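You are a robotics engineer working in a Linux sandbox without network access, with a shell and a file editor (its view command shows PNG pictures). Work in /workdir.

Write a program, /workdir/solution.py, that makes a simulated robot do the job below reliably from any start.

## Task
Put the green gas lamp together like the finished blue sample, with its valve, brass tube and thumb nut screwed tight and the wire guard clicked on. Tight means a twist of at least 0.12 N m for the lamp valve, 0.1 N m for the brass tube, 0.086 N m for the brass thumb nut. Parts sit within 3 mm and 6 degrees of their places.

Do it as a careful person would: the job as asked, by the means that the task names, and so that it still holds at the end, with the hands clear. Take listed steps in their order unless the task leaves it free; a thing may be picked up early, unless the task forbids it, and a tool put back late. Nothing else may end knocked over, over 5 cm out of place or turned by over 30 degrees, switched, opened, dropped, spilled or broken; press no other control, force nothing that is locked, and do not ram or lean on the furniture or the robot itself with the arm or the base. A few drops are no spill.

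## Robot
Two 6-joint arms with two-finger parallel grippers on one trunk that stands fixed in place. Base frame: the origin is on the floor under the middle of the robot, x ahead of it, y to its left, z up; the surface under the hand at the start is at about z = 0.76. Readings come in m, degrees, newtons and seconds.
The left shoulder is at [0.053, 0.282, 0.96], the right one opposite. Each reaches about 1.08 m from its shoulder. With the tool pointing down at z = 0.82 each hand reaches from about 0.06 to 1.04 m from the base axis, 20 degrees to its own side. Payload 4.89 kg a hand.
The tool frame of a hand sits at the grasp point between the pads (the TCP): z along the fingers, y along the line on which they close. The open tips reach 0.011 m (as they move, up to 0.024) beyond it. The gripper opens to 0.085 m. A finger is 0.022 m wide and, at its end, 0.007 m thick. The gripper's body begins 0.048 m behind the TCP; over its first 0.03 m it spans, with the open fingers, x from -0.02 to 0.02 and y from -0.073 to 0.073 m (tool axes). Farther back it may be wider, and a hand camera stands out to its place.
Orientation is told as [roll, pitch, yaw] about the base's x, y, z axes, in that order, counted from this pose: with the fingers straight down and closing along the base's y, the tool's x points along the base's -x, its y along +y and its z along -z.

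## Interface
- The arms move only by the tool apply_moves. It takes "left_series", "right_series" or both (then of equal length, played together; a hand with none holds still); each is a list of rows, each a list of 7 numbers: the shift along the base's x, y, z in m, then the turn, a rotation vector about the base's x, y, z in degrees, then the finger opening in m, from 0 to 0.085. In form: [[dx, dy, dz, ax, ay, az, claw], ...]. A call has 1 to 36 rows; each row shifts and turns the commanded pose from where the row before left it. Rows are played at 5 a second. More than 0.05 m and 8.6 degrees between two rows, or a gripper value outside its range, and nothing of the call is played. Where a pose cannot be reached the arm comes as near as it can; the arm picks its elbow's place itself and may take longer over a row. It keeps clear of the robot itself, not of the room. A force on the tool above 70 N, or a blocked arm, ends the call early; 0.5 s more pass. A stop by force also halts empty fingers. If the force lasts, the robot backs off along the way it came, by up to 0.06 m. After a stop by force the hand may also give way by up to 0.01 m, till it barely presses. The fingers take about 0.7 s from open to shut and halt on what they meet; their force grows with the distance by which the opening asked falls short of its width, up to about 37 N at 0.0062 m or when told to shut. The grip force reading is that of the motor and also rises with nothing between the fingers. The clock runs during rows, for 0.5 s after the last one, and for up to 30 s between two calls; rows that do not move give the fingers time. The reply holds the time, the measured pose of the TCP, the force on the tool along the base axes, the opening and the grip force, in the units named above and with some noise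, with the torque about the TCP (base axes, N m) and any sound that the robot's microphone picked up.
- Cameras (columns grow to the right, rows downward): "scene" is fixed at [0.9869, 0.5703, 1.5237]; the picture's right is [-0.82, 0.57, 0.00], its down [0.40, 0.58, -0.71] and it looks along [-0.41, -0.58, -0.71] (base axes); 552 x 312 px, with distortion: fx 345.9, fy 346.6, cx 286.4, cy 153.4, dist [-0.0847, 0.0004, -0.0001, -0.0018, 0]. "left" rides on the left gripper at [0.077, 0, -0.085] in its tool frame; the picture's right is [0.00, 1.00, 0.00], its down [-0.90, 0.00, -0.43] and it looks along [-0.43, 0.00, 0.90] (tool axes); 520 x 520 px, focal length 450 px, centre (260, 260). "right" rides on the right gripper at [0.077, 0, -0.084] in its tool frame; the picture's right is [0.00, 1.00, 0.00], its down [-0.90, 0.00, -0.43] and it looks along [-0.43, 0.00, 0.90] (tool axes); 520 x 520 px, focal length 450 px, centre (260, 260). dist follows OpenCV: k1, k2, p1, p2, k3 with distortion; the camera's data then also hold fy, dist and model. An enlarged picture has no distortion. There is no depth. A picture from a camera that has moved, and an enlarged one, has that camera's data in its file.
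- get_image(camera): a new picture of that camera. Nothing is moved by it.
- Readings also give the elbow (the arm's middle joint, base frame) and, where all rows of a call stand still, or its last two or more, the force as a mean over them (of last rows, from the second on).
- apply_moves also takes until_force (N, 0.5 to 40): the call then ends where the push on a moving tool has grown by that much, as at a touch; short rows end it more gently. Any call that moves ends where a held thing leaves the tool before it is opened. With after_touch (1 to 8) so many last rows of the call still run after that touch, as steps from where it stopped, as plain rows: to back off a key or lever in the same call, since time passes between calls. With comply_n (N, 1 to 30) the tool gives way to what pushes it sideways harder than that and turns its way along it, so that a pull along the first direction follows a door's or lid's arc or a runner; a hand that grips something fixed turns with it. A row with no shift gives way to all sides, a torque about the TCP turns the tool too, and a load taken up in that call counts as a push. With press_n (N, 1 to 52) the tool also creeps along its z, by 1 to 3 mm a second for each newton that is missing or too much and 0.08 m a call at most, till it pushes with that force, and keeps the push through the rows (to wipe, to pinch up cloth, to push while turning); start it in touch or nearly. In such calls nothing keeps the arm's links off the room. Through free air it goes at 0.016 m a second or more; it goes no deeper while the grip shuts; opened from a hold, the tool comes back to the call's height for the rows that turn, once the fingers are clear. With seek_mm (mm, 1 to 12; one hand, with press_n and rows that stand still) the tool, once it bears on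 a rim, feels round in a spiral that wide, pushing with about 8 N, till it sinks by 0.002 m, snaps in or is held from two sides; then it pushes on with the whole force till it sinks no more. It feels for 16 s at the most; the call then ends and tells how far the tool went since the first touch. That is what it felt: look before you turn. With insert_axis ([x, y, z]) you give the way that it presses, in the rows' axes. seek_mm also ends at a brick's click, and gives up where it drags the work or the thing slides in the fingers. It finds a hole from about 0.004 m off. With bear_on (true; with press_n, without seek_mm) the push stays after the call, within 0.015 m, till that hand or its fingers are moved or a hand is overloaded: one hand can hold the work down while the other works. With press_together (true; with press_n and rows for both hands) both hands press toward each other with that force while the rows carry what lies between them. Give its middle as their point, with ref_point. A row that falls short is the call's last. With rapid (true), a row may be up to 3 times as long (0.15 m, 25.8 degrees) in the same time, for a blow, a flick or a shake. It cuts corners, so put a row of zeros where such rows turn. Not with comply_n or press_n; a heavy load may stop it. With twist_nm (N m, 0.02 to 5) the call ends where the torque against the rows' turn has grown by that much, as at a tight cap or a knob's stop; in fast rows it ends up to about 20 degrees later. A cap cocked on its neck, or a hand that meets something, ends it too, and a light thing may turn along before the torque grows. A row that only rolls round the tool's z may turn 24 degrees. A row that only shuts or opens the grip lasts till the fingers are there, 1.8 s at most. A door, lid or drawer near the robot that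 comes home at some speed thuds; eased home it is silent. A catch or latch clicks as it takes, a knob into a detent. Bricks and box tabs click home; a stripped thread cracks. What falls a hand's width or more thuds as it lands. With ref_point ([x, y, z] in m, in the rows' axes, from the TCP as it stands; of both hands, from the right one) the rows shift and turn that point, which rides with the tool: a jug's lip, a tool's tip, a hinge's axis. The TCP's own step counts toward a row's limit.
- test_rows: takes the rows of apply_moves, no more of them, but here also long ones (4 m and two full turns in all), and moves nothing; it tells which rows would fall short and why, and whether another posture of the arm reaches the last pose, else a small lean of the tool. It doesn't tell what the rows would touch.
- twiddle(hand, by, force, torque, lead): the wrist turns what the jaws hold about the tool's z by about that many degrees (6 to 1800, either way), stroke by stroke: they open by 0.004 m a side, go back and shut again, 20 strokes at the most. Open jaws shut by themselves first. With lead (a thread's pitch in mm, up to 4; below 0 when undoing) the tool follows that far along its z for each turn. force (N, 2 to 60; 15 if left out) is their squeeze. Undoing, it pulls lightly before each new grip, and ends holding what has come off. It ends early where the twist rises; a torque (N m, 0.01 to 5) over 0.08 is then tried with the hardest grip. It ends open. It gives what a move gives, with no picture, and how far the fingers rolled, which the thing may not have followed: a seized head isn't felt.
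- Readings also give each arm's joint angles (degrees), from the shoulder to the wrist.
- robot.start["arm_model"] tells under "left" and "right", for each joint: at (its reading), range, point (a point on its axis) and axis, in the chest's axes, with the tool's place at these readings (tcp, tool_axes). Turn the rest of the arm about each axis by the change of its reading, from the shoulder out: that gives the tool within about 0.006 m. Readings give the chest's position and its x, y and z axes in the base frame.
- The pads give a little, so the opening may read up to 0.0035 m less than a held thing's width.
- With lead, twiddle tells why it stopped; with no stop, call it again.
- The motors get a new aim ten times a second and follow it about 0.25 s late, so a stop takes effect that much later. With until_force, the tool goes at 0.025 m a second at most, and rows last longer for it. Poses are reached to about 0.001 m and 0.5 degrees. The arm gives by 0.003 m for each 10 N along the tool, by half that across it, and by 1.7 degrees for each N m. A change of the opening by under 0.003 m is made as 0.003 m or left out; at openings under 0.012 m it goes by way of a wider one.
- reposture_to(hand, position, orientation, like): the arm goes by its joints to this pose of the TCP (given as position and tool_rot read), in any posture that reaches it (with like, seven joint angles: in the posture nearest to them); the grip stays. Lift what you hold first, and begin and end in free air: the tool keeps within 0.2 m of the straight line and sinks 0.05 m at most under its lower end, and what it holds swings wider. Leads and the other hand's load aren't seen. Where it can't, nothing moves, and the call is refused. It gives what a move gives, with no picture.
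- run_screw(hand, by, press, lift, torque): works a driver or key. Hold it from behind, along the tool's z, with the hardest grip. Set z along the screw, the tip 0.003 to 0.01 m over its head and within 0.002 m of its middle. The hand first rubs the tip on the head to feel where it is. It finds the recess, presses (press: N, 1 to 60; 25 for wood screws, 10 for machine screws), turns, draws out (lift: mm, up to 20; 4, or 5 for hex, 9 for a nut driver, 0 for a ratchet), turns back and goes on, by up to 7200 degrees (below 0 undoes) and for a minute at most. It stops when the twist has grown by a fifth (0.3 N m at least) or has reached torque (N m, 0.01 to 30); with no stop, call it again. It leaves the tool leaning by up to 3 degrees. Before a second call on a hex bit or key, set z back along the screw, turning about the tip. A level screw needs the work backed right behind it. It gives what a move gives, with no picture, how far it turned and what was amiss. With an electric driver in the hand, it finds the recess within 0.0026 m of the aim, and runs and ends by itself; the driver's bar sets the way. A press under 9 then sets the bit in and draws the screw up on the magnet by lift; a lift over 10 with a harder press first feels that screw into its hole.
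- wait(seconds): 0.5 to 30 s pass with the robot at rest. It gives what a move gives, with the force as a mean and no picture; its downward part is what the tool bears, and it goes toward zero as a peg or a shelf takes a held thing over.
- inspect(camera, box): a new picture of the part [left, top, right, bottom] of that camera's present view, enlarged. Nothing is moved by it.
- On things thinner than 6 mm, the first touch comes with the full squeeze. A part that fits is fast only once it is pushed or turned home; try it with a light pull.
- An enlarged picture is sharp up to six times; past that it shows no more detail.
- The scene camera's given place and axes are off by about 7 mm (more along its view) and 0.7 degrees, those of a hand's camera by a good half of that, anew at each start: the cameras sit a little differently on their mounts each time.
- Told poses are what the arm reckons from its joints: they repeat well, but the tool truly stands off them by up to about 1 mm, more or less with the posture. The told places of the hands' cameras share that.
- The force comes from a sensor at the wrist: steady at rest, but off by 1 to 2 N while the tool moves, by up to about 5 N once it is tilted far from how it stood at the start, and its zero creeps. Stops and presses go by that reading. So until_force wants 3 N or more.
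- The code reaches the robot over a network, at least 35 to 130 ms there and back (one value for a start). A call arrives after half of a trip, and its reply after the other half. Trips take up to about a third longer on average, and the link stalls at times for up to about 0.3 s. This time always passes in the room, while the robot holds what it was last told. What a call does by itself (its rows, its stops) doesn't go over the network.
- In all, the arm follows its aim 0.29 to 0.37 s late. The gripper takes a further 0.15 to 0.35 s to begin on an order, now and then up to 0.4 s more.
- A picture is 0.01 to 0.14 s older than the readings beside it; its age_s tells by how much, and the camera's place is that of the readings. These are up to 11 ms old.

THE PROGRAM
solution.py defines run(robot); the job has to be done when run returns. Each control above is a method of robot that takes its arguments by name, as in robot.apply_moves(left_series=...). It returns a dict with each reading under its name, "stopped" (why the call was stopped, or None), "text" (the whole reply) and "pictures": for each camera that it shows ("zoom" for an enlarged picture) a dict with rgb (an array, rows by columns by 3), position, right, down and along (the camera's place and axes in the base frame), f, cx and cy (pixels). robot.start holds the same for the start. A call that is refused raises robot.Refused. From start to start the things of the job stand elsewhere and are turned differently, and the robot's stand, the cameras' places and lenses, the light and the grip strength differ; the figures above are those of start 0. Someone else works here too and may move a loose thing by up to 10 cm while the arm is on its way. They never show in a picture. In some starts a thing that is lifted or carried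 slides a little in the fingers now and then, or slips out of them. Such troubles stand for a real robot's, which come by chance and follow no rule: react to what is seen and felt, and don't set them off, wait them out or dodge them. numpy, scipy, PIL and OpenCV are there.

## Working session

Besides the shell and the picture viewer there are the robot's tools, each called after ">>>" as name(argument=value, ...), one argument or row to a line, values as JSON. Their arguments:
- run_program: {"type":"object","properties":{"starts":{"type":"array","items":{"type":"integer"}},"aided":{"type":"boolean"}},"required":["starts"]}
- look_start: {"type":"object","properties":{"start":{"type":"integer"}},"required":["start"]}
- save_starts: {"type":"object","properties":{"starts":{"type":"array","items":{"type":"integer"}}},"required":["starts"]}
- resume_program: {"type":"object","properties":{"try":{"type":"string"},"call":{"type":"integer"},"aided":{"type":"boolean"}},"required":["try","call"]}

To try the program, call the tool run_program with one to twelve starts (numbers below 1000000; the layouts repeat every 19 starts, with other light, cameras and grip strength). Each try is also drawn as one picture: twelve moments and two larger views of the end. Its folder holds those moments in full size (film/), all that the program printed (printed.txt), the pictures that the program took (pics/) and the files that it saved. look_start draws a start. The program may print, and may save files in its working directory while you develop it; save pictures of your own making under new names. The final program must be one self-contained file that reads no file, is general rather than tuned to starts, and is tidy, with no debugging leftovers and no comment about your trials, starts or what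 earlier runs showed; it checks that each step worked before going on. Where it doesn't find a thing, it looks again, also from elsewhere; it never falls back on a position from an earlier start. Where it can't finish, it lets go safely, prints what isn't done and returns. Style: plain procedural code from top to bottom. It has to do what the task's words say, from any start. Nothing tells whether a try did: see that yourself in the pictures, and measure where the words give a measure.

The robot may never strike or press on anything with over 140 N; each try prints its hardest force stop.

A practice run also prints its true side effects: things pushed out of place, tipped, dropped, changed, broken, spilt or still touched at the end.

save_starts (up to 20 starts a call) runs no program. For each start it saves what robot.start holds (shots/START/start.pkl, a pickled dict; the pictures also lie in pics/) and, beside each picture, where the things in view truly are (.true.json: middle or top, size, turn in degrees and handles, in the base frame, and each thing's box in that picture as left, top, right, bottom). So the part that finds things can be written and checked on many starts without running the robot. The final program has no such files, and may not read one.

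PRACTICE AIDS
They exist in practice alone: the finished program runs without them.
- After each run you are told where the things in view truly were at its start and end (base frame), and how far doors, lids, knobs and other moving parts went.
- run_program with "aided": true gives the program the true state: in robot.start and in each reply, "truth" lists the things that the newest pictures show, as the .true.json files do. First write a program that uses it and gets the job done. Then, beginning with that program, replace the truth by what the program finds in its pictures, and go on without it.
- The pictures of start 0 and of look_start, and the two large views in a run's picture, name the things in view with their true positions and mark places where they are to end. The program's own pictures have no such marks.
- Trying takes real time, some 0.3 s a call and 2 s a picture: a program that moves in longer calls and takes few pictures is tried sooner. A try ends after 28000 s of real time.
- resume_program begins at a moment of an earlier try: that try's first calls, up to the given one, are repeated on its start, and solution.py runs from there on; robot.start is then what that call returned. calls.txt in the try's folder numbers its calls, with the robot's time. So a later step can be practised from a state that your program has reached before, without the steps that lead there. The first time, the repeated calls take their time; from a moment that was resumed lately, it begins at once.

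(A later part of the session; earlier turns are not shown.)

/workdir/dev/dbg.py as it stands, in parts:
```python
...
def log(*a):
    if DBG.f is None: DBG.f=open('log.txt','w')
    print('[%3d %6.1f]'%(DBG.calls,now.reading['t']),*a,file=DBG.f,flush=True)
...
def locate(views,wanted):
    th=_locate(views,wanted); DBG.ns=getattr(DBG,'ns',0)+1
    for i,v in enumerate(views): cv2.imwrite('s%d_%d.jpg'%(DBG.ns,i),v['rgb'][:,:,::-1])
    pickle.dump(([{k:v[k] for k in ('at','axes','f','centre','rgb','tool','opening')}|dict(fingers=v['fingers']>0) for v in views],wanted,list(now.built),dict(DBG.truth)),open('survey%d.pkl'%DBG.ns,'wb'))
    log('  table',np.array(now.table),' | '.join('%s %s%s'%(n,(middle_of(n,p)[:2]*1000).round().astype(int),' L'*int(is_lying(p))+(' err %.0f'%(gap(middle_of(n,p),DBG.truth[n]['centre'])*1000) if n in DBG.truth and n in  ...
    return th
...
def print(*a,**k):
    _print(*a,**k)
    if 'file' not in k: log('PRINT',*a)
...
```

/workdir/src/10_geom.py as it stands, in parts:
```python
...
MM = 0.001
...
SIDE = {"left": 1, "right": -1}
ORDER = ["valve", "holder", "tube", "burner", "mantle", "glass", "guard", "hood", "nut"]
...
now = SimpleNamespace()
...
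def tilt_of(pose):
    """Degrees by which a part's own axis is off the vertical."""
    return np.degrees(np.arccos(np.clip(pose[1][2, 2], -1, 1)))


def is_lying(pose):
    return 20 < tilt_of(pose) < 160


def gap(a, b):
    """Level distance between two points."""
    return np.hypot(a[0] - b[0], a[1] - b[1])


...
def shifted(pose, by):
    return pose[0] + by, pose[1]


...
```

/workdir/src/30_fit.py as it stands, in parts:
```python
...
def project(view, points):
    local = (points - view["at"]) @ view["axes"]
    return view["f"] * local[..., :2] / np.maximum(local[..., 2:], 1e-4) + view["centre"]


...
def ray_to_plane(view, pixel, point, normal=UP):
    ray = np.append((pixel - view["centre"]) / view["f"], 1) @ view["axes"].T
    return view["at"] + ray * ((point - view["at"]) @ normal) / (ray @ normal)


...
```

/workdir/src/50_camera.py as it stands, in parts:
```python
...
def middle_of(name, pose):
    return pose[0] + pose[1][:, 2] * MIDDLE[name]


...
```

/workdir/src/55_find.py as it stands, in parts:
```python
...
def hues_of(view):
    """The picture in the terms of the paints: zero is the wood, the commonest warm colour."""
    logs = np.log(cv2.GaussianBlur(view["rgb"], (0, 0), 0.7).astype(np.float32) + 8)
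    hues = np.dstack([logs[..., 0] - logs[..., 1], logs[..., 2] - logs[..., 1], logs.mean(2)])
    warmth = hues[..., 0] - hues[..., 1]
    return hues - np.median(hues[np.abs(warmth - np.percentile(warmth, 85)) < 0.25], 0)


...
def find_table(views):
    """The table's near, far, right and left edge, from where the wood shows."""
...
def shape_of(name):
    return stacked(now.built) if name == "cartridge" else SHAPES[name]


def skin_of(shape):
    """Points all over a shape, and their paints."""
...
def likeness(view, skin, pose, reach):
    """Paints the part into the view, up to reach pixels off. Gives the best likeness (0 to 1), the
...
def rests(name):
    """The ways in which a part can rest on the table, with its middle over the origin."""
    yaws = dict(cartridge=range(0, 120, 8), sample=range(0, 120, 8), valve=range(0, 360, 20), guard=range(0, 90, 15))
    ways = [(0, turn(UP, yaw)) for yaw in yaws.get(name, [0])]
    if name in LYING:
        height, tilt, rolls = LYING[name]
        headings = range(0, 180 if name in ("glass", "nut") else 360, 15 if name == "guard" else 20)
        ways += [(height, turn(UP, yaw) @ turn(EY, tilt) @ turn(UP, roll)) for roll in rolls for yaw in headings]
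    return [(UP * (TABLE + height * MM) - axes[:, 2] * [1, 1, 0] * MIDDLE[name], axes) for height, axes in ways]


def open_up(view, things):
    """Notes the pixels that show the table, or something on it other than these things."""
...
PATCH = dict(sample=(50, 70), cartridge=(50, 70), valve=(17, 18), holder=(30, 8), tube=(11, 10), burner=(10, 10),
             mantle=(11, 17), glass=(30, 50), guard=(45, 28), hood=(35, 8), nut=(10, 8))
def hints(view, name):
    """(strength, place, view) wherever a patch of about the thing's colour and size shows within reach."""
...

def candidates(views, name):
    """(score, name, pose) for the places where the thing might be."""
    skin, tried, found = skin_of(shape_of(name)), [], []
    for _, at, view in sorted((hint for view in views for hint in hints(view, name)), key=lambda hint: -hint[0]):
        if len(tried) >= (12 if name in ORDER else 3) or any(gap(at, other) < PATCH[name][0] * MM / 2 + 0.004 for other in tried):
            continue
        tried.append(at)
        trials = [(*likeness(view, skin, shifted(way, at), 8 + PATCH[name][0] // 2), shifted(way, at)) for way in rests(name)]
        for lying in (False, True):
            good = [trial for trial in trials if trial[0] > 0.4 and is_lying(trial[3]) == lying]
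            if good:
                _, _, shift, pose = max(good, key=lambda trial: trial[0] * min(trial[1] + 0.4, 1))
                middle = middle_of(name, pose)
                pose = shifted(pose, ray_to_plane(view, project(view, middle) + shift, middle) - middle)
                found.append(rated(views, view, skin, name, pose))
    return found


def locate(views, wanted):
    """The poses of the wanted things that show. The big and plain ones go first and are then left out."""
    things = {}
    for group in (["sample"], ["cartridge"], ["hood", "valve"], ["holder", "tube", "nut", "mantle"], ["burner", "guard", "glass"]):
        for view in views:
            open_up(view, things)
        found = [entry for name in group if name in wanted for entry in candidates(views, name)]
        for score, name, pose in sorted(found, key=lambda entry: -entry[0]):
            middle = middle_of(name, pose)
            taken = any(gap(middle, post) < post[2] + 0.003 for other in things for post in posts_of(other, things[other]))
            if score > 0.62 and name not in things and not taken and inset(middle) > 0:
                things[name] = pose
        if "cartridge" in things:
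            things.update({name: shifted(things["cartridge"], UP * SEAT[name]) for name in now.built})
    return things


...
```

```bash
cd /workdir; cut -c1-220 runs/024_start21/log.txt | head -150
```

```text
[  0    0.0] STEP 1 survey () real 0
[ 10   21.1]   table [ 0.635  1.155 -0.65   0.395] sample [ 890 -291] | cartridge [853 -24] | hood [866 147] err 4 | valve [733 -71] L err 6 | mantle [ 939 -150] err 9 | holder [707  76] err 6 | nut [ 674 -114] err 6 | t
[ 10   21.1] STEP 2 calibrate ('right',) real 44
[ 12   43.6]      apply_moves r {'until_force': 3.5} [0.7396, -0.1594, 0.7842] yaw -0.2 F [-0.2, 0.3, 1.6] T [-0.06, -0.04, 0.02] w 0.0199 stopped in row 22 (right hand): TOUCH; the commanded pose no
[ 12   48.6]     feel True left [-0.4  0.6 19.9]
[ 14   49.9]      apply_moves r {'until_force': 3.5} [0.7398, -0.1594, 0.7842] yaw -0.2 F [0.4, -0.2, 1.4] T [0.04, 0.03, 0.01] w 0.0199 stopped in row 13 (right hand): TOUCH; the commanded pose no
[ 14   53.1]     feel True left [0.18 0.07 4.  ]
[ 15   54.8]   touch_table -> right rise -0.10
[ 17   58.1]    o001 fit holder [0.7078 0.0778 0.7546] d [ 0.31  0.33 -2.02] [ 0. -0.  0.] m 0.83 true [0.708, 0.082, 0.767] tilt 0
[ 19   61.3]    o002 fit holder [0.7086 0.0778 0.7586] d [-0.47 -0.06  1.47] [-0.  0.  0.] m 0.89 true [0.708, 0.082, 0.767] tilt 0
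[ 21   66.1]    o003 fit holder [0.7125 0.0815 0.7591] d [-0.04 -0.55  0.16] [-0. -0.  0.] m 0.86 true [0.708, 0.082, 0.767] tilt 0
[ 23   69.5]    o004 fit holder [0.7085 0.0823 0.7592] d [ 0.    0.58 -0.84] [ 0. -0.  0.] m 0.84 true [0.708, 0.082, 0.767] tilt 0
[ 25   74.5]    o005 fit holder [0.7085 0.0817 0.7596] d [ 0.09 -0.12 -0.36] [-0. -0.  0.] m 0.82 true [0.708, 0.082, 0.767] tilt 0
[ 27   77.5]    o006 fit holder [0.7086 0.0819 0.7594] d [ 0.19  0.14 -0.58] [-0. -0.  0.] m 0.83 true [0.708, 0.082, 0.767] tilt 0
[ 29   80.6]    o007 fit holder [0.7087 0.0819 0.7594] d [-0.22  0.13  0.99] [ 0. -0.  0.] m 0.81 true [0.708, 0.082, 0.767] tilt 0
[ 31   83.9]    o008 fit holder [0.7086 0.0819 0.7595] d [ 0.13  0.1  -0.5 ] [-0. -0.  0.] m 0.84 true [0.708, 0.082, 0.767] tilt 0
[ 33   88.8]    o009 fit holder [0.7082 0.0815 0.7595] d [ 0.14  0.09 -0.55] [-0. -0.  0.] m 0.81 true [0.708, 0.082, 0.767] tilt 0
[ 35   92.0]    o010 fit holder [0.7085 0.0815 0.7598] d [ 0.11 -0.23 -0.17] [ 0. -0.  0.] m 0.86 true [0.708, 0.082, 0.767] tilt 0
[ 35   92.0]   calibrate -> right [ 76.65   3.39 -89.13] [-20.16 -20.05  88.33]
[ 35   92.0]   calibrate -> shift [ 3.8  1.4 -4.4] rot [-0.25  0.04 -0.03] res [0.07 0.07] depth [-0.4 -0.3 -0.1 -0.3 -0.1 -0.1 -0.3 -0.4 -0.4 -0.2]
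[ 35   92.0] STEP 3 calibrate ('left',) real 97
[ 38  102.5]      apply_moves l {'until_force': 3.5} [0.7601, 0.1599, 0.7843] yaw 0.0 F [-0.4, -0.1, 1.2] T [0.0, 0.02, 0.02] w 0.0199 stopped in row 23 (left hand): TOUCH; the commanded pose now
[ 38  107.8]     feel True left [ 0.1 -0.1 20. ]
[ 40  109.1]      apply_moves l {'until_force': 3.5} [0.7599, 0.1599, 0.7843] yaw 0.0 F [0.6, 0.4, 0.3] T [-0.06, 0.09, 0.0] w 0.0199 stopped in row 13 (left hand): TOUCH; the commanded pose now
[ 40  112.2]     feel True left [-0.06  0.11  3.75]
[ 41  113.9]   touch_table -> left rise 0.00
[ 43  117.0]    o011 fit holder [0.7053 0.0789 0.7664] d [0.17 0.3  0.68] [-0.  0.  0.] m 0.86 true [0.708, 0.082, 0.767] tilt 0
[ 45  120.2]    o012 fit holder [0.7059 0.0799 0.7617] d [-0.37  0.19  1.4 ] [-0.  0.  0.] m 0.90 true [0.708, 0.082, 0.767] tilt 0
[ 47  125.0]    o013 fit holder [0.7093 0.0801 0.7604] d [-0.07 -0.4   0.42] [-0.  0.  0.] m 0.90 true [0.708, 0.082, 0.767] tilt 0
[ 49  128.4]    o014 fit holder [0.7083 0.0817 0.7603] d [-0.1   0.56 -2.8 ] [0. 0. 0.] m 0.88 true [0.708, 0.082, 0.767] tilt 0
[ 51  133.4]    o015 fit holder [0.7082 0.0817 0.7603] d [0.02 0.22 0.38] [ 0. -0.  0.] m 0.87 true [0.708, 0.082, 0.767] tilt 0
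[ 53  136.4]    o016 fit holder [0.7087 0.0819 0.7596] d [ 0.07  0.04 -0.44] [ 0. -0.  0.] m 0.89 true [0.708, 0.082, 0.767] tilt 0
[ 55  139.6]    o017 fit holder [0.7085 0.082  0.7596] d [-0.04  0.09 -0.38] [-0. -0.  0.] m 0.87 true [0.708, 0.082, 0.767] tilt 0
[ 57  142.8]    o018 fit holder [0.7086 0.0821 0.7599] d [ 0.06 -0.12 -0.19] [-0. -0.  0.] m 0.88 true [0.708, 0.082, 0.767] tilt 0
[ 59  147.7]    o019 fit holder [0.7084 0.0816 0.7594] d [-0.24  0.11  0.98] [ 0. -0.  0.] m 0.86 true [0.708, 0.082, 0.767] tilt 0
[ 61  150.9]    o020 fit holder [0.7087 0.0816 0.7596] d [-0.16 -0.31 -0.39] [ 0. -0.  0.] m 0.90 true [0.708, 0.082, 0.767] tilt 0
[ 61  150.9]   calibrate -> left [ 75.5    0.15 -77.07] [-20.55 -19.8   88.24]
[ 61  150.9]   calibrate -> shift [ 0.7 -1.3  7.6] rot [-0.32  0.48  0.02] res [0.06 0.05] depth [-0.7 -0.6 -0.5 -0.5 -0.4 -0.4 -0.6 -0.2 -0.6 -0.5]
[ 61  150.9] STEP 4 survey () real 143
[ 70  171.8]   table [ 0.64   1.155 -0.66   0.395] sample [ 895 -290] | cartridge [855 -18] | hood [868 152] err 1 | valve [735 -65] L err 6 | mantle [ 944 -141] err 1 | holder [708  82] err 1 | tube [ 731 -296] L err 1 
[ 70  171.8] STEP 5 bring_cartridge () real 178
[ 70  171.8]   choose_spot -> [0.76 0.   0.76] from [ 0.8554 -0.0178  0.76  ] blocking ['valve', 'holder']
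[ 70  171.8]   pick right valve [ 0.744 -0.048  0.776] tilt 90 head -117 lean 40
[ 72  197.4]    o021 fit valve [ 0.7434 -0.0488  0.7755] d [-0.09  0.32 -0.32] [-0.2  0.1  0.6] m 0.70 true [0.739, -0.07, 0.774] tilt 90
[ 72  197.4]    o022 fit valve [ 0.7275 -0.0799  0.7761] d [ 0.58 -0.27 -0.03] [ 0.3  1.1 -0.6] m 0.44 true [0.739, -0.07, 0.774] tilt 90
[ 74  202.7]     feel False left [1.02 0.22 0.32]
[ 76  207.2]   pick -> w 44.8
[ 76  207.2]   set_down [ 0.75  -0.185  0.76 ] tilt 0 head 0
[ 78  211.9]    o023 fit valve HELD [ 0.7501 -0.1853  0.7892] d [ 0.23 -0.38 -0.1 ] [ 0.2 -0.2 -0.1] m 0.68 true [0.757, -0.185, 0.811] tilt 0
[ 78  211.9]   check_hold -> slid 0.46 tipped 0.3 off-axis [-11.88   6.57  24.67]
[ 80  213.6]      apply_moves r {'until_force': 4} [0.7543, -0.1724, 0.7853] yaw 102.6 F [-1.3, 0.8, 1.7] T [0.03, -0.14, 0.15] w 0.0448 stopped in row 15 (right hand): TOUCH; the commanded pose no
[ 80  217.2]     feel True left [-0.08  0.1  10.55]
[ 83  220.6]    o024 fit valve [ 0.7497 -0.1849  0.7603] d [0.17 0.19 0.28] [-0.  -0.  -0.1] m 0.75 true [0.756, -0.185, 0.781] tilt 0
[ 83  220.6]   pick left holder [0.708 0.082 0.76 ] tilt 0 head 0 lean 0
[ 86  233.5]    o025 fit holder [0.7087 0.0816 0.7595] d [ 0.22 -0.02 -0.64] [ 0. -0.  0.] m 0.85 true [0.708, 0.082, 0.767] tilt 0
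[ 88  238.5]     feel False left [-0.46  0.08 -0.06]
[ 90  242.9]   pick -> w 55.7
[ 90  242.9]   set_down [0.72 0.34 0.76] tilt 0 head 30
[ 92  248.4]    o026 fit holder HELD [0.7206 0.3405 0.79  ] d [ 0.02 -0.2  -0.43] [0.1 0.1 0. ] m 0.91 true [0.72, 0.34, 0.798] tilt 0
[ 92  248.4]   check_hold -> slid 0.47 tipped 0.1 off-axis [-0.47 -0.18 25.3 ]
[ 94  250.1]      apply_moves l {'until_force': 4} [0.7202, 0.3402, 0.7848] yaw 15.3 F [0.5, 0.5, 0.1] T [-0.06, 0.05, -0.01] w 0.0557 stopped in row 16 (left hand): TOUCH; the commanded pose now
[ 94  253.9]     feel True left [0.66 0.17 9.5 ]
[ 97  257.6]    o027 fit holder [0.7208 0.3402 0.7597] d [ 0.26  0.06 -0.27] [0. 0. 0.] m 0.91 true [0.72, 0.34, 0.767] tilt 0
[ 97  257.6]   pick right cartridge [ 0.855 -0.018  0.76 ] tilt 0 head 112 lean 10
[100  267.0]    o028 fit nipple [ 0.8551 -0.0188  0.7599] d [ 0.1   0.07 -0.12] [0. 0. 0.] m 0.91 
[102  272.0]     feel False left [0.51 0.19 0.  ]
[104  274.8]   pick -> w 10.4
[104  274.8]   set_down [0.76 0.   0.76] tilt 0 head 112
[105  274.8]      apply_moves r {} [0.7952, -0.0053, 0.8924] yaw 15.3 F [0.2, -0.4, 0.1] T [0.06, 0.02, 0.03] w 0.0 stopped in row 9 (right hand): the held thing left the tool; the commanded pose is now the measured one
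[105  277.1] PRINT Setback: the right hand was stopped: stopped in row 9 (right hand): the held thing left the tool; the commanded pose is now the measured one.
[105  277.1]   empty_hands 
[115  297.0]   table [ 0.635  1.155 -0.66   0.395] sample [ 895 -290] | cartridge [815 -13] | hood [868 152] err 2 | valve [ 751 -184] err 5 | holder [721 341] err 2 | mantle [ 945 -141] err 1 | tube [ 731 -296] L err 1 
[115  297.0]   choose_spot -> [0.76 0.   0.76] from [ 0.8147 -0.0135  0.76  ] blocking []
[115  297.0]   pick right cartridge [ 0.815 -0.013  0.76 ] tilt 0 head 112 lean 10
[118  323.1]    o029 fit nipple [ 0.8143 -0.0148  0.7599] d [ 0.11 -0.   -0.1 ] [-0. -0.  0.] m 0.87 
[120  328.1]     feel False left [-0.05  0.44  0.1 ]
[122  331.2]   pick -> w 10.4
[122  331.2]   set_down [0.76 0.   0.76] tilt 0 head 112
[124  334.0]      apply_moves r {'until_force': 4} [0.7639, 0.0016, 0.8835] yaw 15.1 F [-0.1, -1.2, -5.3] T [0.18, 0.01, 0.04] w 0.0104 stopped in row 10 (right hand): TOUCH; the commanded pose no
[124  336.6]     feel True left [ 0.41  0.44 10.1 ]
[127  340.2]    o030 fit nipple [0.7602 0.0009 0.7598] d [-0.02  0.12 -0.22] [0. 0. 0.] m 0.94 
[127  340.2] PRINT Giving up: debug stop.
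[127  340.2]   empty_hands 
[129  347.0] PRINT Not done: valve, holder, tube, burner, mantle, glass, guard, hood, nut.
[129  347.0] END real 336
```

```bash
cd /workdir; cut -c1-260 runs/024_start22/log.txt | head -100; ls runs/024_start22; tail -3 runs/024_start23/log.txt | cut -c1-400; ls -la --time-style=full-iso runs/024_start2*/log.txt runs/024_start2*/state01.pkl
```

```text
[  0    0.0] STEP 1 survey () real 0
[ 10   20.4]   table [ 0.59   1.155 -0.65   0.39 ] sample [ 845 -289] | cartridge [802 -58] | hood [891 134] err 5 | valve [ 697 -391] L err 7 | holder [667 158] err 6 | mantle [ 638 -160] err 2 | tube [ 662 -262] L err 1 | nut [631 -83] L err 7 | burner [ 757
[ 10   20.4] STEP 2 calibrate ('right',) real 43
[ 12   45.0]      apply_moves r {'until_force': 3.5} [0.7, -0.12, 0.7842] yaw -0.1 F [0.2, 0.5, 0.0] T [-0.08, 0.02, 0.03] w 0.0195 stopped in row 22 (right hand): TOUCH; the commanded pose no
[ 12   50.0]     feel True left [-0.  -0.  19.9]
[ 14   51.2]      apply_moves r {'until_force': 3.5} [0.6999, -0.1199, 0.7844] yaw -0.1 F [0.8, -0.5, 0.1] T [0.06, 0.11, 0.0] w 0.0195 stopped in row 10 (right hand): TOUCH; the commanded pose no
[ 14   53.9]     feel True left [-0.2   0.1   4.15]
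[ 15   55.6]   touch_table -> right rise 0.10
[ 17   59.1]    o001 fit holder [0.6701 0.1632 0.7601] d [-0.3   0.18  2.16] [ 0. -0.  0.] m 0.86 true [0.67, 0.163, 0.767] tilt 0
[ 19   62.4]    o002 fit holder [0.6697 0.1631 0.7602] d [ 0.19 -0.11  0.57] [ 0. -0.  0.] m 0.90 true [0.67, 0.163, 0.767] tilt 0
[ 21   67.7]    o003 fit holder [0.67   0.1633 0.7603] d [-0.09  0.69 -2.97] [-0. -0.  0.] m 0.86 true [0.67, 0.163, 0.767] tilt 0
[ 23   72.6]    o004 fit holder [0.6689 0.1636 0.7602] d [0.17 0.07 0.45] [0. 0. 0.] m 0.88 true [0.67, 0.163, 0.767] tilt 0
[ 25   75.5]    o005 fit holder [0.6697 0.1638 0.7604] d [-0.07 -0.18  0.19] [-0.  0.  0.] m 0.87 true [0.67, 0.163, 0.767] tilt 0
[ 27   78.6]    o006 fit holder [0.6699 0.1635 0.7598] d [ 0.12 -0.1  -0.22] [0. 0. 0.] m 0.85 true [0.67, 0.163, 0.767] tilt 0
[ 29   81.8]    o007 fit holder [0.6695 0.1636 0.7602] d [0.02 0.08 0.24] [-0.  0.  0.] m 0.89 true [0.67, 0.163, 0.767] tilt 0
[ 31   86.8]    o008 fit holder [0.6697 0.1638 0.7601] d [-0.16 -0.13  0.18] [ 0. -0.  0.] m 0.85 true [0.67, 0.163, 0.767] tilt 0
[ 31   86.8]   calibrate -> right [ 77.23   0.93 -84.86] [-19.88 -20.    88.02]
[ 31   86.8]   calibrate -> shift [ 0.4  0.2 -0.3] rot [ 0.13  0.04 -0.41] res [0.07 0.11] depth [ 0.1  0.3  0.1  0.2 -0.  -0.  -0.1 -0. ]
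[ 31   86.8] STEP 3 calibrate ('left',) real 90
[ 34   97.2]      apply_moves l {'until_force': 3.5} [0.7192, 0.0799, 0.8193] yaw -0.3 F [-1.5, 1.7, 0.7] T [-0.02, -0.05, -0.02] w 0.0201 stopped in row 5 (left hand): TOUCH; the commanded pose now 
[ 34   98.7]     feel True left [-0.8 -0.1 55. ]
[ 36  100.0]      apply_moves l {'until_force': 3.5} [0.7195, 0.0806, 0.8232] yaw -0.3 F [-0.5, 0.9, -0.7] T [-0.08, 0.01, -0.01] w 0.0204 stopped in row 4 (left hand): TOUCH; the commanded pose now 
[ 36  101.3]     feel True left [0.16 0.3  7.95]
[ 37  103.0]   touch_table -> left rise 38.90
[ 39  106.1]    o009 fit holder [0.6595 0.1591 0.749 ] d [-0.54  0.03  1.78] [-0.  0. -0.] m 0.18 true [0.67, 0.163, 0.767] tilt 0
[ 41  109.2]    o010 fit holder [0.6597 0.1604 0.7464] d [ 0.69 -0.09 -0.78] [-0. -0.  0.] m 0.14 true [0.67, 0.163, 0.767] tilt 0
[ 43  114.6]    o011 fit holder [0.6713 0.1548 0.7431] d [ 0.43  1.17 -4.12] [-0.  0. -0.] m 0.22 true [0.67, 0.163, 0.767] tilt 0
[ 45  119.5]    o012 fit holder [0.6597 0.1655 0.744 ] d [ 0.4  -0.11 -1.07] [ 0.  0. -0.] m 0.17 true [0.67, 0.163, 0.767] tilt 0
[ 47  122.4]    o013 fit holder [0.6575 0.1613 0.7491] d [ 0.73  0.05 -2.47] [ 0. -0. -0.] m 0.17 true [0.67, 0.163, 0.767] tilt 0
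[ 49  125.6]    o014 fit holder [0.6666 0.1591 0.7454] d [ 0.17 -0.34 -4.71] [ 0. -0.  0.] m 0.27 true [0.67, 0.163, 0.767] tilt 0
[ 51  128.8]    o015 fit holder [0.66   0.1531 0.7429] d [-0.06 -0.12  0.11] [-0.  0.  0.] m 0.18 true [0.67, 0.163, 0.767] tilt 0
[ 53  133.7]    o016 fit holder [0.6666 0.1716 0.7426] d [ 0.18 -1.3  -4.68] [ 0. -0. -0.] m 0.25 true [0.67, 0.163, 0.767] tilt 0
[ 53  133.7] PRINT Setback: the left camera's pictures of the holder don't agree.
[ 53  133.7]   empty_hands 
[ 63  154.7]   table [ 0.59   1.155 -0.655  0.385] sample [ 845 -289] | cartridge [758  35] | hood [895 137] err 0 | valve [ 696 -391] L err 6 | mantle [ 637 -162] err 0 | tube [ 662 -263] L err 2 | holder [660 170] err 12 | nut [619 -71] err 14 | burner [ 755
[ 72  193.9]   table [ 0.585  1.155 -0.695  0.39 ] sample [ 845 -289] | cartridge [758  35] | hood [895 137] err 0 | valve [ 696 -391] L err 6 | mantle [ 637 -162] err 0 | tube [ 662 -263] L err 2 | holder [660 170] err 12 | nut [619 -71] err 14 | burner [ 755
[ 81  237.4]   table [ 0.585  1.155 -0.695  0.39 ] sample [ 847 -289] | cartridge [758  35] | hood [895 137] err 0 | valve [ 696 -391] L err 6 | mantle [ 637 -162] err 0 | tube [ 662 -263] L err 2 | nut [622 -73] err 11 | holder [660 170] err 12 | burner [ 755
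[ 84  282.2]     feel False left [-0.3 -0.5  1.3]
[ 84  282.2] PRINT Setback: the fingers didn't touch the table.
[ 84  282.2] PRINT Giving up: too many setbacks.
[ 84  282.2]   empty_hands 
[ 86  290.1] PRINT Not done: valve, holder, tube, burner, mantle, glass, guard, hood, nut.
[ 86  290.1] END real 309
calls.txt
film
film.png
log.txt
o001_holder.jpg
o002_holder.jpg
o003_holder.jpg
o004_holder.jpg
o005_holder.jpg
o006_holder.jpg
o007_holder.jpg
o008_holder.jpg
o009_holder.jpg
o010_holder.jpg
o011_holder.jpg
o012_holder.jpg
o013_holder.jpg
o014_holder.jpg
o015_holder.jpg
o016_holder.jpg
pics
printed.txt
s1_0.jpg
s1_1.jpg
s1_2.jpg
s1_3.jpg
s2_0.jpg
s2_1.jpg
s2_2.jpg
s2_3.jpg
s3_0.jpg
s3_1.jpg
s3_2.jpg
s3_3.jpg
s3_4.jpg
s3_5.jpg
s3_6.jpg
s3_7.jpg
s4_0.jpg
s4_1.jpg
s4_10.jpg
s4_11.jpg
s4_2.jpg
s4_3.jpg
s4_4.jpg
s4_5.jpg
s4_6.jpg
s4_7.jpg
s4_8.jpg
s4_9.jpg
solution.py
state01.pkl
state02.pkl
state03.pkl
survey1.pkl
survey2.pkl
survey3.pkl
survey4.pkl
[125  421.9]   empty_hands 
[127  455.3] PRINT Not done: valve, holder, tube, burner, mantle, glass, guard, hood, nut.
[127  455.3] END real 479
-rw-r--r-- 1 agent agent 9172 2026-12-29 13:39:24.622723375 +0000 runs/024_start21/log.txt
-rw-r--r-- 1 agent agent 1462 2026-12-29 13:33:48.570711093 +0000 runs/024_start21/state01.pkl
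-rw-r--r-- 1 agent agent 5179 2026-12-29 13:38:56.582722351 +0000 runs/024_start22/log.txt
-rw-r--r-- 1 agent agent 1462 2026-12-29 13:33:48.065125821 +0000 runs/024_start22/state01.pkl
-rw-r--r-- 1 agent agent 7054 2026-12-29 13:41:47.662728603 +0000 runs/024_start23/log.txt
-rw-r--r-- 1 agent agent 1462 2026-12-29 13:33:48.326595325 +0000 runs/024_start23/state01.pkl
```

```bash
cd /workdir; nproc; free -g | head -2; cat dev/find_test.py; cat dev/mont.py; cut -c1-420 runs/024_start23/log.txt | head -12; python3 dev/mont.py 4 400 runs/024_start23/s1_[0-7].jpg
```

```text
2
               total        used        free      shared  buff/cache   available
Mem:               3           0           3           0           0           3
import sys,pickle,glob,time
for f in ['10_geom','20_models','30_fit','40_arm','50_camera','55_find','60_handle']: exec(open(f'/workdir/src/{f}.py').read())
np.set_printoptions(precision=3,suppress=True,linewidth=200)
NAMES={'green gas cartridge':'cartridge','glass holder':'holder','clay burner':'burner','gas mantle':'mantle','lamp glass':'glass','green lamp hood':'hood','lamp valve':'valve','brass tube':'tube','wire guard':'guard','brass thumb nut':'nut','finished blue gas lamp':'sample'}
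def load(d):
    now.built=['cartridge']; now.rise={h:0 for h in SIDE}; now.load={h:None for h in SIDE}; now.calibrated={h:False for h in SIDE}; now.mount={}
    views=[];T={}
    for f in sorted(glob.glob(d+'/v_*.pkl')):
        P,t,r=pickle.load(open(f,'rb')); h='left' if 'left' in f else 'right'; now.reading=r
        A=np.stack([P['right'],P['down'],P['along']],1); U,_,V=np.linalg.svd(A)
        now.mount[h]=compose(invert(tool(h)),(np.array(P['position']),U@V))
        v=view_from(h,P); v['hues']=hues_of(v); views.append(v)
        for o in t: T[NAMES.get(o['name'],o['name'])]=o
    return views,T
def topmap(things,clutter,extra=()):
    im=np.full((700,1100,3),255,np.uint8); P=lambda x,y:(int((0.55-y)*900),int((1.22-x)*900))
    n,f,r,l=now.table; cv2.rectangle(im,P(n,r),P(f,l),(200,220,240),-1)
    for x,y,r,t in clutter: cv2.circle(im,P(x,y),int(r*900),tuple(int(c) for c in cv2.applyColorMap(np.uint8([[min(255,(t-TABLE)*1270)]]),cv2.COLORMAP_JET)[0,0]),-1)
    for n,p in things.items():
        for x,y,r,t in posts_of(n,p): cv2.circle(im,P(x,y),int(r*900),(0,0,0),1)
        cv2.putText(im,n,P(*p[0][:2]),0,.6,(0,0,255),2)
    for x,y,r,t in extra: cv2.circle(im,P(x,y),int(r*900),(0,160,0),1)
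    return im
if __name__=='__main__':
  _rated=rated; LOG=[]
  def rated(*a): r=_rated(*a); LOG.append(r); return r
  ims=[]
  for d in sorted(glob.glob(sys.argv[1])):
    views,T=load(d); now.table=find_table(views); LOG.clear(); t0=time.time()
    things=locate(views,['sample','cartridge']+ORDER); clutter=find_clutter(views,things); out=[]
    for name in ['sample','cartridge']+ORDER:
        if name not in things: out.append(name+' MISSING'); continue
        p=things[name]; sc=[e[0] for e in LOG if e[2] is p]; sc=sc[0] if sc else 0
        other=max([e[0] for e in LOG if e[1]==name and (gap(middle_of(name,e[2]),middle_of(name,p))>.02 or abs(tilt_of(e[2])-tilt_of(p))>20)]+[0])
        o='%s %.2f/%.2f'%(name[:4],sc,other)
        if name in T:
            t=T[name]
            if name in ORDER and gap(middle_of(name,p),t['centre'])>.014: o+=' OFF%d'%(gap(middle_of(name,p),t['centre'])*1000)
            if (t['tilt']>20)!=(tilt_of(p)>20): o+=' TILT'
            if t['tilt']>20:
                e=(np.degrees(np.arctan2(p[1][1,2],p[1][0,2]))-t['yaw']+(90 if name=='valve' else 0)+180)%360-180
                if abs(e)>6: o+=' HEAD%d'%e
            elif name not in ORDER: o+=' y%d'%((np.degrees(np.arctan2(p[1][1,0],p[1][0,0]))-t['yaw']-90+60)%120-60)
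        out.append(o)
    print(d[-7:],np.array(now.table),'%.0fs'%(time.time()-t0),len(clutter),' | '.join(out)); ims.append(topmap(things,clutter))
  while len(ims)%2: ims.append(ims[0]*0)
  cv2.imwrite('/workdir/pics/m.png',cv2.resize(np.vstack([np.hstack(ims[i:i+2]) for i in range(0,min(len(ims),8),2)]),None,fx=.7,fy=.7,interpolation=cv2.INTER_AREA))
import sys,cv2,numpy as np
def mont(files,out,cols=3,size=520):
    ims=[]
    for f in files:
        i=cv2.imread(f) if isinstance(f,str) else f
        s=size/max(i.shape[:2]); i=cv2.resize(i,None,fx=s,fy=s,interpolation=cv2.INTER_AREA if s<1 else cv2.INTER_CUBIC)
        c=np.zeros((size,size,3),np.uint8); c[:i.shape[0],:i.shape[1]]=i[:size,:size]
        if isinstance(f,str): cv2.putText(c,f.split('/')[-1][:-4],(4,14),0,0.45,(0,255,255),1)
        ims.append(c)
    while len(ims)%cols: ims.append(ims[0]*0)
    cv2.imwrite(out,np.vstack([np.hstack(ims[r:r+cols]) for r in range(0,len(ims),cols)]))
if __name__=='__main__':
    mont(sys.argv[3:],'/workdir/pics/m.png',int(sys.argv[1]),int(sys.argv[2]))
[  0    0.0] STEP 1 survey () real 0
[ 10   21.4]   table [ 0.59   1.155 -0.65   0.395] sample [ 846 -297] | cartridge [864 -71] | hood [815 120] err 1 | valve [ 685 -259] L err 12 | holder [662  84] err 3 | mantle [ 740 -320] err 6 | nut [ 676 -414] err 6 | tube [ 679 -337] L err 5 | burner [ 692 -166] err 6 | glass [704 267] err 3
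[ 19   58.0]   table [ 0.59   1.155 -0.655  0.395] sample [ 846 -297] | cartridge [864 -71] | hood [815 120] err 1 | valve [ 686 -258] L err 11 | holder [661  83] err 2 | mantle [ 740 -320] err 6 | nut [ 676 -414] err 6 | tube [ 679 -337] L err 5 | burner [ 692 -165] err 5 | glass [704 266] err 3 | guard [815 257] L err 1
[ 19   58.0] STEP 2 calibrate ('left',) real 89
[ 21   86.8]      apply_moves l {'until_force': 3.5} [0.721, 0.1598, 0.7837] yaw 0.1 F [-0.3, 0.2, 1.4] T [-0.02, 0.03, 0.01] w 0.0196 stopped in row 22 (left hand): TOUCH; the commanded pose now
[ 21   91.9]     feel True left [ 1.  -0.2 19.4]
[ 23   93.3]      apply_moves l {'until_force': 3.5} [0.721, 0.1598, 0.7838] yaw 0.1 F [-0.4, 0.5, 1.5] T [-0.08, -0.03, 0.01] w 0.0196 stopped in row 13 (left hand): TOUCH; the commanded pose now
[ 23   96.5]     feel True left [0.01 0.05 4.1 ]
[ 24   98.2]   touch_table -> left rise -0.50
[ 26  101.4]    o001 fit holder [0.6605 0.0843 0.7569] d [0.   0.22 0.53] [ 0. -0.  0.] m 0.85 true [0.659, 0.084, 0.767] tilt 0
[ 28  104.7]    o002 fit holder [0.6603 0.0845 0.7594] d [-0.92  0.16  2.61] [ 0. -0.  0.] m 0.92 true [0.659, 0.084, 0.767] tilt 0
[ 30  109.6]    o003 fit holder [0.6588 0.0854 0.76  ] d [ 0.29 -0.24 -0.39] [-0.  0.  0.] m 0.87 true [0.659, 0.084, 0.767] tilt 0
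```

View /workdir/pics/m.png

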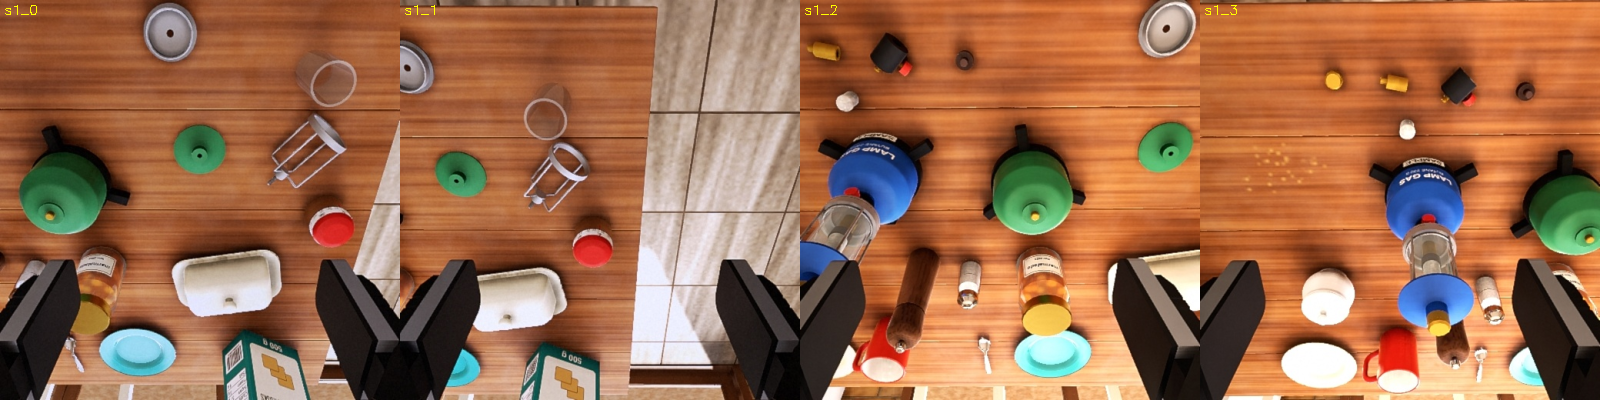

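```bash
cd /workdir; cat > dev/sv.py <<'E'
"""sv.py FILES... : replays survey pickles through locate()"""
import sys,pickle,glob,time
for f in sorted(glob.glob('/workdir/src/*.py')): exec(open(f).read())
np.set_printoptions(precision=3,suppress=True,linewidth=200)
def load(f):
    views,wanted,built,T=pickle.load(open(f,'rb'))
    now.built=built; now.load={h:None for h in SIDE}
    for v in views:
        v['fingers']=v['fingers'].astype(np.float32); v['screened']=np.zeros((520,520),np.float32); v['image']=np.log(v['rgb'].astype(np.float32)+30); v['hues']=hues_of(v)
    return views,wanted,T
if __name__=='__main__':
  _rated=rated; LOG=[]
  def rated(*a): r=_rated(*a); LOG.append(r); return r
  show=[a[5:] for a in sys.argv if a.startswith('show=')]
  for f in [a for a in sys.argv[1:] if a.endswith('pkl')]:
    views,wanted,T=load(f); now.table=find_table(views); LOG.clear(); t0=time.time()
    things=locate(views,wanted); out=[]
    for name in wanted:
        if name in show:
            for e in LOG:
                if e[1]==name: print('   ',name,'%.2f'%e[0],middle_of(name,e[2]),'tilt %.0f head %.0f'%(tilt_of(e[2]),np.degrees(np.arctan2(e[2][1][1,2],e[2][1][0,2]))))
            print('   true',T.get(name))
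        if name not in things: out.append(name+' MISSING'); continue
        p=things[name]; sc=[e[0] for e in LOG if e[2] is p]; sc=sc[0] if sc else 0
        other=max([e[0] for e in LOG if e[1]==name and (gap(middle_of(name,e[2]),middle_of(name,p))>.02 or abs(tilt_of(e[2])-tilt_of(p))>20)]+[0])
        o='%s %.2f/%.2f'%(name[:4],sc,other)
        if name in T and name in ORDER:
            t=T[name]
            if gap(middle_of(name,p),t['centre'])>.014: o+=' OFF%d'%(gap(middle_of(name,p),t['centre'])*1000)
            if (20<t['tilt']<160)!=is_lying(p) or (t['tilt']>160)!=(tilt_of(p)>160): o+=' TILT'
            if 20<t['tilt']<160:
                e=(np.degrees(np.arctan2(p[1][1,2],p[1][0,2]))-t['yaw']+(90 if name=='valve' else 0)+180)%360-180
                if abs(e)>6: o+=' HEAD%d'%e
        out.append(o)
    print(f[5:],'%.0fs'%(time.time()-t0),' | '.join(out))
E
python3 dev/sv.py runs/024_start23/survey1.pkl show=guard; cut -c1-500 runs/024_start23/log.txt | tail -12
```

```text
    guard 0.39 [1.045 0.172 0.815] tilt 0 head 62
    guard 0.36 [1.093 0.165 0.786] tilt 97 head -16
    guard 0.35 [ 1.044 -0.448  0.815] tilt 0 head -50
    guard 0.38 [ 1.081 -0.455  0.786] tilt 97 head -16
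    guard 0.42 [0.714 0.282 0.815] tilt 0 head -18
    guard 0.44 [0.723 0.276 0.786] tilt 97 head -179
    guard 0.44 [0.763 0.272 0.815] tilt 0 head 152
    guard 0.61 [0.802 0.271 0.786] tilt 98 head 133
    guard 0.40 [ 1.028 -0.011  0.786] tilt 97 head -121
    guard 0.28 [ 0.845 -0.185  0.815] tilt 0 head 172
    guard 0.31 [ 0.835 -0.217  0.786] tilt 97 head -75
   true {'name': 'wire guard', 'centre': [0.816, 0.257, 0.786], 'size': [0.064, 0.064, 0.114], 'yaw': -38.0, 'tilt': 97, 'foot_top_z': [0.746, 0.825]}
024_start23/survey1.pkl 21s samp 0.83/0.51 | cart 0.00/0.57 | valv 0.84/0.64 | hold 0.88/0.53 | tube 0.78/0.62 | burn 0.82/0.70 | mant 0.82/0.68 | glas 0.79/0.57 | guard MISSING | hood 0.94/0.00 | nut 0.78/0.70
[ 88  254.5]   table [ 0.59   1.155 -0.745  0.395] sample [ 845 -290] | cartridge [863 -73] | hood [813 121] err 1 | valve [ 686 -252] L err 7 | holder [659  84] err 0 | mantle [ 740 -315] err 1 | tube [ 680 -331] L err 2 | nut [ 676 -408] err 0 | burner [ 693 -160] err 0 | glass [703 268] err 1
[ 97  296.3]   table [ 0.59   1.155 -0.755  0.395] sample [ 844 -289] | cartridge [863 -71] | hood [813 121] err 1 | valve [ 686 -251] L err 6 | holder [659  84] err 0 | mantle [ 740 -315] err 1 | nut [ 676 -408] err 0 | tube [ 681 -328] L err 5 | burner [ 693 -159] err 1 | glass [703 268] err 1
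[ 97  296.3] PRINT Setback: not found: guard.
[ 97  296.3]   empty_hands 
[107  341.6]   table [ 0.59   1.155 -0.645  0.395] sample [ 845 -289] | cartridge [863 -71] | hood [814 121] err 1 | valve [ 685 -252] L err 7 | holder [659  85] err 1 | mantle [ 740 -314] err 0 | tube [ 680 -331] L err 2 | nut [ 676 -408] err 0 | burner [ 693 -160] err 0 | glass [702 268] err 0
[116  378.9]   table [ 0.59   1.155 -0.645  0.395] sample [ 848 -289] | cartridge [863 -71] | hood [814 121] err 1 | valve [ 685 -252] L err 7 | holder [659  84] err 0 | mantle [ 740 -315] err 1 | nut [ 676 -408] err 0 | tube [ 680 -331] L err 2 | burner [ 693 -160] err 0 | glass [703 268] err 1
[125  421.9]   table [ 0.59   1.155 -0.645  0.395] sample [ 844 -287] | cartridge [863 -71] | hood [813 121] err 1 | valve [ 685 -252] L err 7 | holder [659  84] err 0 | mantle [ 741 -313] err 1 | nut [ 676 -408] err 0 | tube [ 680 -331] L err 2 | burner [ 693 -159] err 1 | glass [703 268] err 1
[125  421.9] PRINT Setback: not found: guard.
[125  421.9] PRINT Giving up: too many setbacks.
[125  421.9]   empty_hands 
[127  455.3] PRINT Not done: valve, holder, tube, burner, mantle, glass, guard, hood, nut.
[127  455.3] END real 479
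```

```bash
cd /workdir; python3 - <<'E'
import re
p='src/55_find.py'; s=open(p).read()
old=s[s.index("def candidates(views, name):"):s.index("def locate(views, wanted):")]
new='''def best_rest(view, skin, name, ways, at):
    """The way to rest, and the place near at, in which the thing looks most like the picture; None if it doesn't."""
    for _ in range(3):
        trials = [(*likeness(view, skin, shifted(way, at), 8 + PATCH[name][0] // 2), shifted(way, at)) for way in ways]
        score, _, shift, pose = max(trials, key=lambda trial: trial[0] * min(trial[1] + 0.4, 1))
        if score < 0.35:
            return None
        middle = middle_of(name, pose)
        by = ray_to_plane(view, project(view, middle) + shift, middle) - middle
        at = at + by
        if np.abs(shift).max() < 6 + PATCH[name][0] // 4:
            break
    return shifted(pose, by)


def candidates(views, name):
    """(score, name, pose) for the places where the thing might be."""
    skin, tried, found = skin_of(shape_of(name)), [], []
    kinds = [[way for way in rests(name) if is_lying(way) == lying] for lying in (False, True)]
    for _, at, view in sorted((hint for view in views for hint in hints(view, name)), key=lambda hint: -hint[0]):
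        if len(tried) >= (12 if name in ORDER else 3) or any(gap(at, other) < PATCH[name][0] * MM / 2 + 0.004 for other in tried):
            continue
        tried.append(at)
        poses = [best_rest(view, skin, name, ways, at) for ways in kinds if ways]
        found += [rated(views, view, skin, name, pose) for pose in poses if pose is not None]
    return found


'''
s=s.replace(old,new)
s=s.replace('''["burner", "guard", "glass"]):
        for view in views:
            open_up(view, things)
        found = [entry for name in group if name in wanted for entry in candidates(views, name)]''','''["burner", "guard", "glass"],
                  ORDER):
        for view in views:
            open_up(view, things)
        found = [entry for name in group if name in wanted and name not in things for entry in candidates(views, name)]''')
s=s.replace('15 if name == "guard" else 20)','10 if name == "guard" else 20)')
open(p,'w').write(s)
E
python3 dev/sv.py runs/024_start23/survey1.pkl show=guard;  python3 dev/sv.py runs/024_start23/survey3.pkl runs/024_start21/survey*.pkl runs/024_start22/survey1.pkl
```

```text
    guard 0.39 [1.045 0.172 0.815] tilt 0 head 62
    guard 0.47 [1.238 0.105 0.786] tilt 97 head 170
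    guard 0.35 [ 1.044 -0.448  0.815] tilt 0 head -50
    guard 0.38 [ 1.081 -0.452  0.786] tilt 97 head -11
    guard 0.42 [0.714 0.282 0.815] tilt 0 head -18
    guard 0.44 [0.723 0.276 0.786] tilt 97 head -179
    guard 0.43 [0.763 0.271 0.815] tilt 0 head 138
    guard 0.90 [0.817 0.257 0.786] tilt 97 head -38
    guard 0.34 [1.126 0.063 0.815] tilt 0 head -25
    guard 0.35 [1.083 0.072 0.786] tilt 97 head 89
    guard 0.28 [ 0.845 -0.185  0.815] tilt 0 head 172
    guard 0.31 [ 0.828 -0.227  0.786] tilt 97 head -90
   true {'name': 'wire guard', 'centre': [0.816, 0.257, 0.786], 'size': [0.064, 0.064, 0.114], 'yaw': -38.0, 'tilt': 97, 'foot_top_z': [0.746, 0.825]}
024_start23/survey1.pkl 27s samp 0.83/0.51 | cart 0.00/0.57 | valv 0.84/0.64 | hold 0.88/0.53 | tube 0.78/0.62 | burn 0.82/0.70 | mant 0.82/0.68 | glas 0.79/0.57 | guar 0.90/0.47 | hood 0.94/0.00 | nut 0.78/0.70
024_start23/survey3.pkl 27s samp 0.83/0.46 | cart 0.00/0.58 | valv 0.86/0.66 | hold 0.90/0.61 | tube 0.80/0.65 | burn 0.82/0.73 | mant 0.82/0.70 | glas 0.79/0.58 | guar 0.90/0.47 | hood 0.95/0.00 | nut 0.78/0.68
024_start21/survey1.pkl 27s samp 0.82/0.50 | cart 0.00/0.58 | valv 0.85/0.66 | hold 0.90/0.53 | tube 0.75/0.66 | burn 0.76/0.63 | mant 0.92/0.82 | glas 0.80/0.52 | guar 0.86/0.42 | hood 0.94/0.08 | nut 0.82/0.73
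024_start21/survey2.pkl 25s samp 0.82/0.00 | cart 0.00/0.56 | valv 0.84/0.64 | hold 0.91/0.54 | tube 0.76/0.65 | burn 0.77/0.64 | mant 0.91/0.79 | glas 0.82/0.50 | guar 0.87/0.43 | hood 0.95/0.00 | nut 0.75/0.66
024_start21/survey3.pkl 25s samp 0.82/0.00 | cart 0.00/0.56 | valv 0.82/0.61 | hold 0.91/0.53 | tube 0.78/0.67 | burn 0.77/0.64 | mant 0.91/0.79 | glas 0.82/0.52 | guar 0.88/0.43 | hood 0.94/0.00 | nut 0.75/0.66
024_start22/survey1.pkl 29s samp 0.83/0.49 | cart 0.00/0.54 | valv 0.83/0.67 | hold 0.90/0.61 | tube 0.81/0.59 | burn 0.81/0.65 | mant 0.85/0.69 | glas 0.80/0.57 | guar 0.88/0.48 | hood 0.94/0.00 | nut 0.71/0.64 TILT
```

```bash
cd /workdir; python3 dev/sv.py runs/024_start22/survey1.pkl show=nut;  python3 dev/mont.py 4 400 runs/024_start22/s1_[0-3].jpg
```

```text
    nut 0.64 [ 0.626 -0.083  0.768] tilt 0 head -22
    nut 0.71 [ 0.631 -0.083  0.771] tilt 90 head -1
    nut 0.61 [ 0.666 -0.267  0.768] tilt 0 head -131
    nut 0.59 [ 0.667 -0.267  0.771] tilt 90 head 14
    nut 0.25 [0.874 0.179 0.768] tilt 0 head 6
    nut 0.21 [0.869 0.182 0.771] tilt 90 head 139
    nut 0.37 [ 0.771 -0.501  0.771] tilt 90 head -2
    nut 0.39 [ 0.602 -0.13   0.771] tilt 90 head -0
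    nut 0.39 [ 0.602 -0.13   0.771] tilt 90 head -0
   true {'name': 'brass thumb nut', 'centre': [0.624, -0.084, 0.766], 'size': [0.022, 0.022, 0.013], 'yaw': 154.0, 'tilt': 0, 'foot_top_z': [0.76, 0.773]}
024_start22/survey1.pkl 30s samp 0.83/0.49 | cart 0.00/0.54 | valv 0.83/0.67 | hold 0.90/0.61 | tube 0.81/0.59 | burn 0.81/0.65 | mant 0.85/0.69 | glas 0.80/0.57 | guar 0.88/0.48 | hood 0.94/0.00 | nut 0.71/0.64 TILT
```

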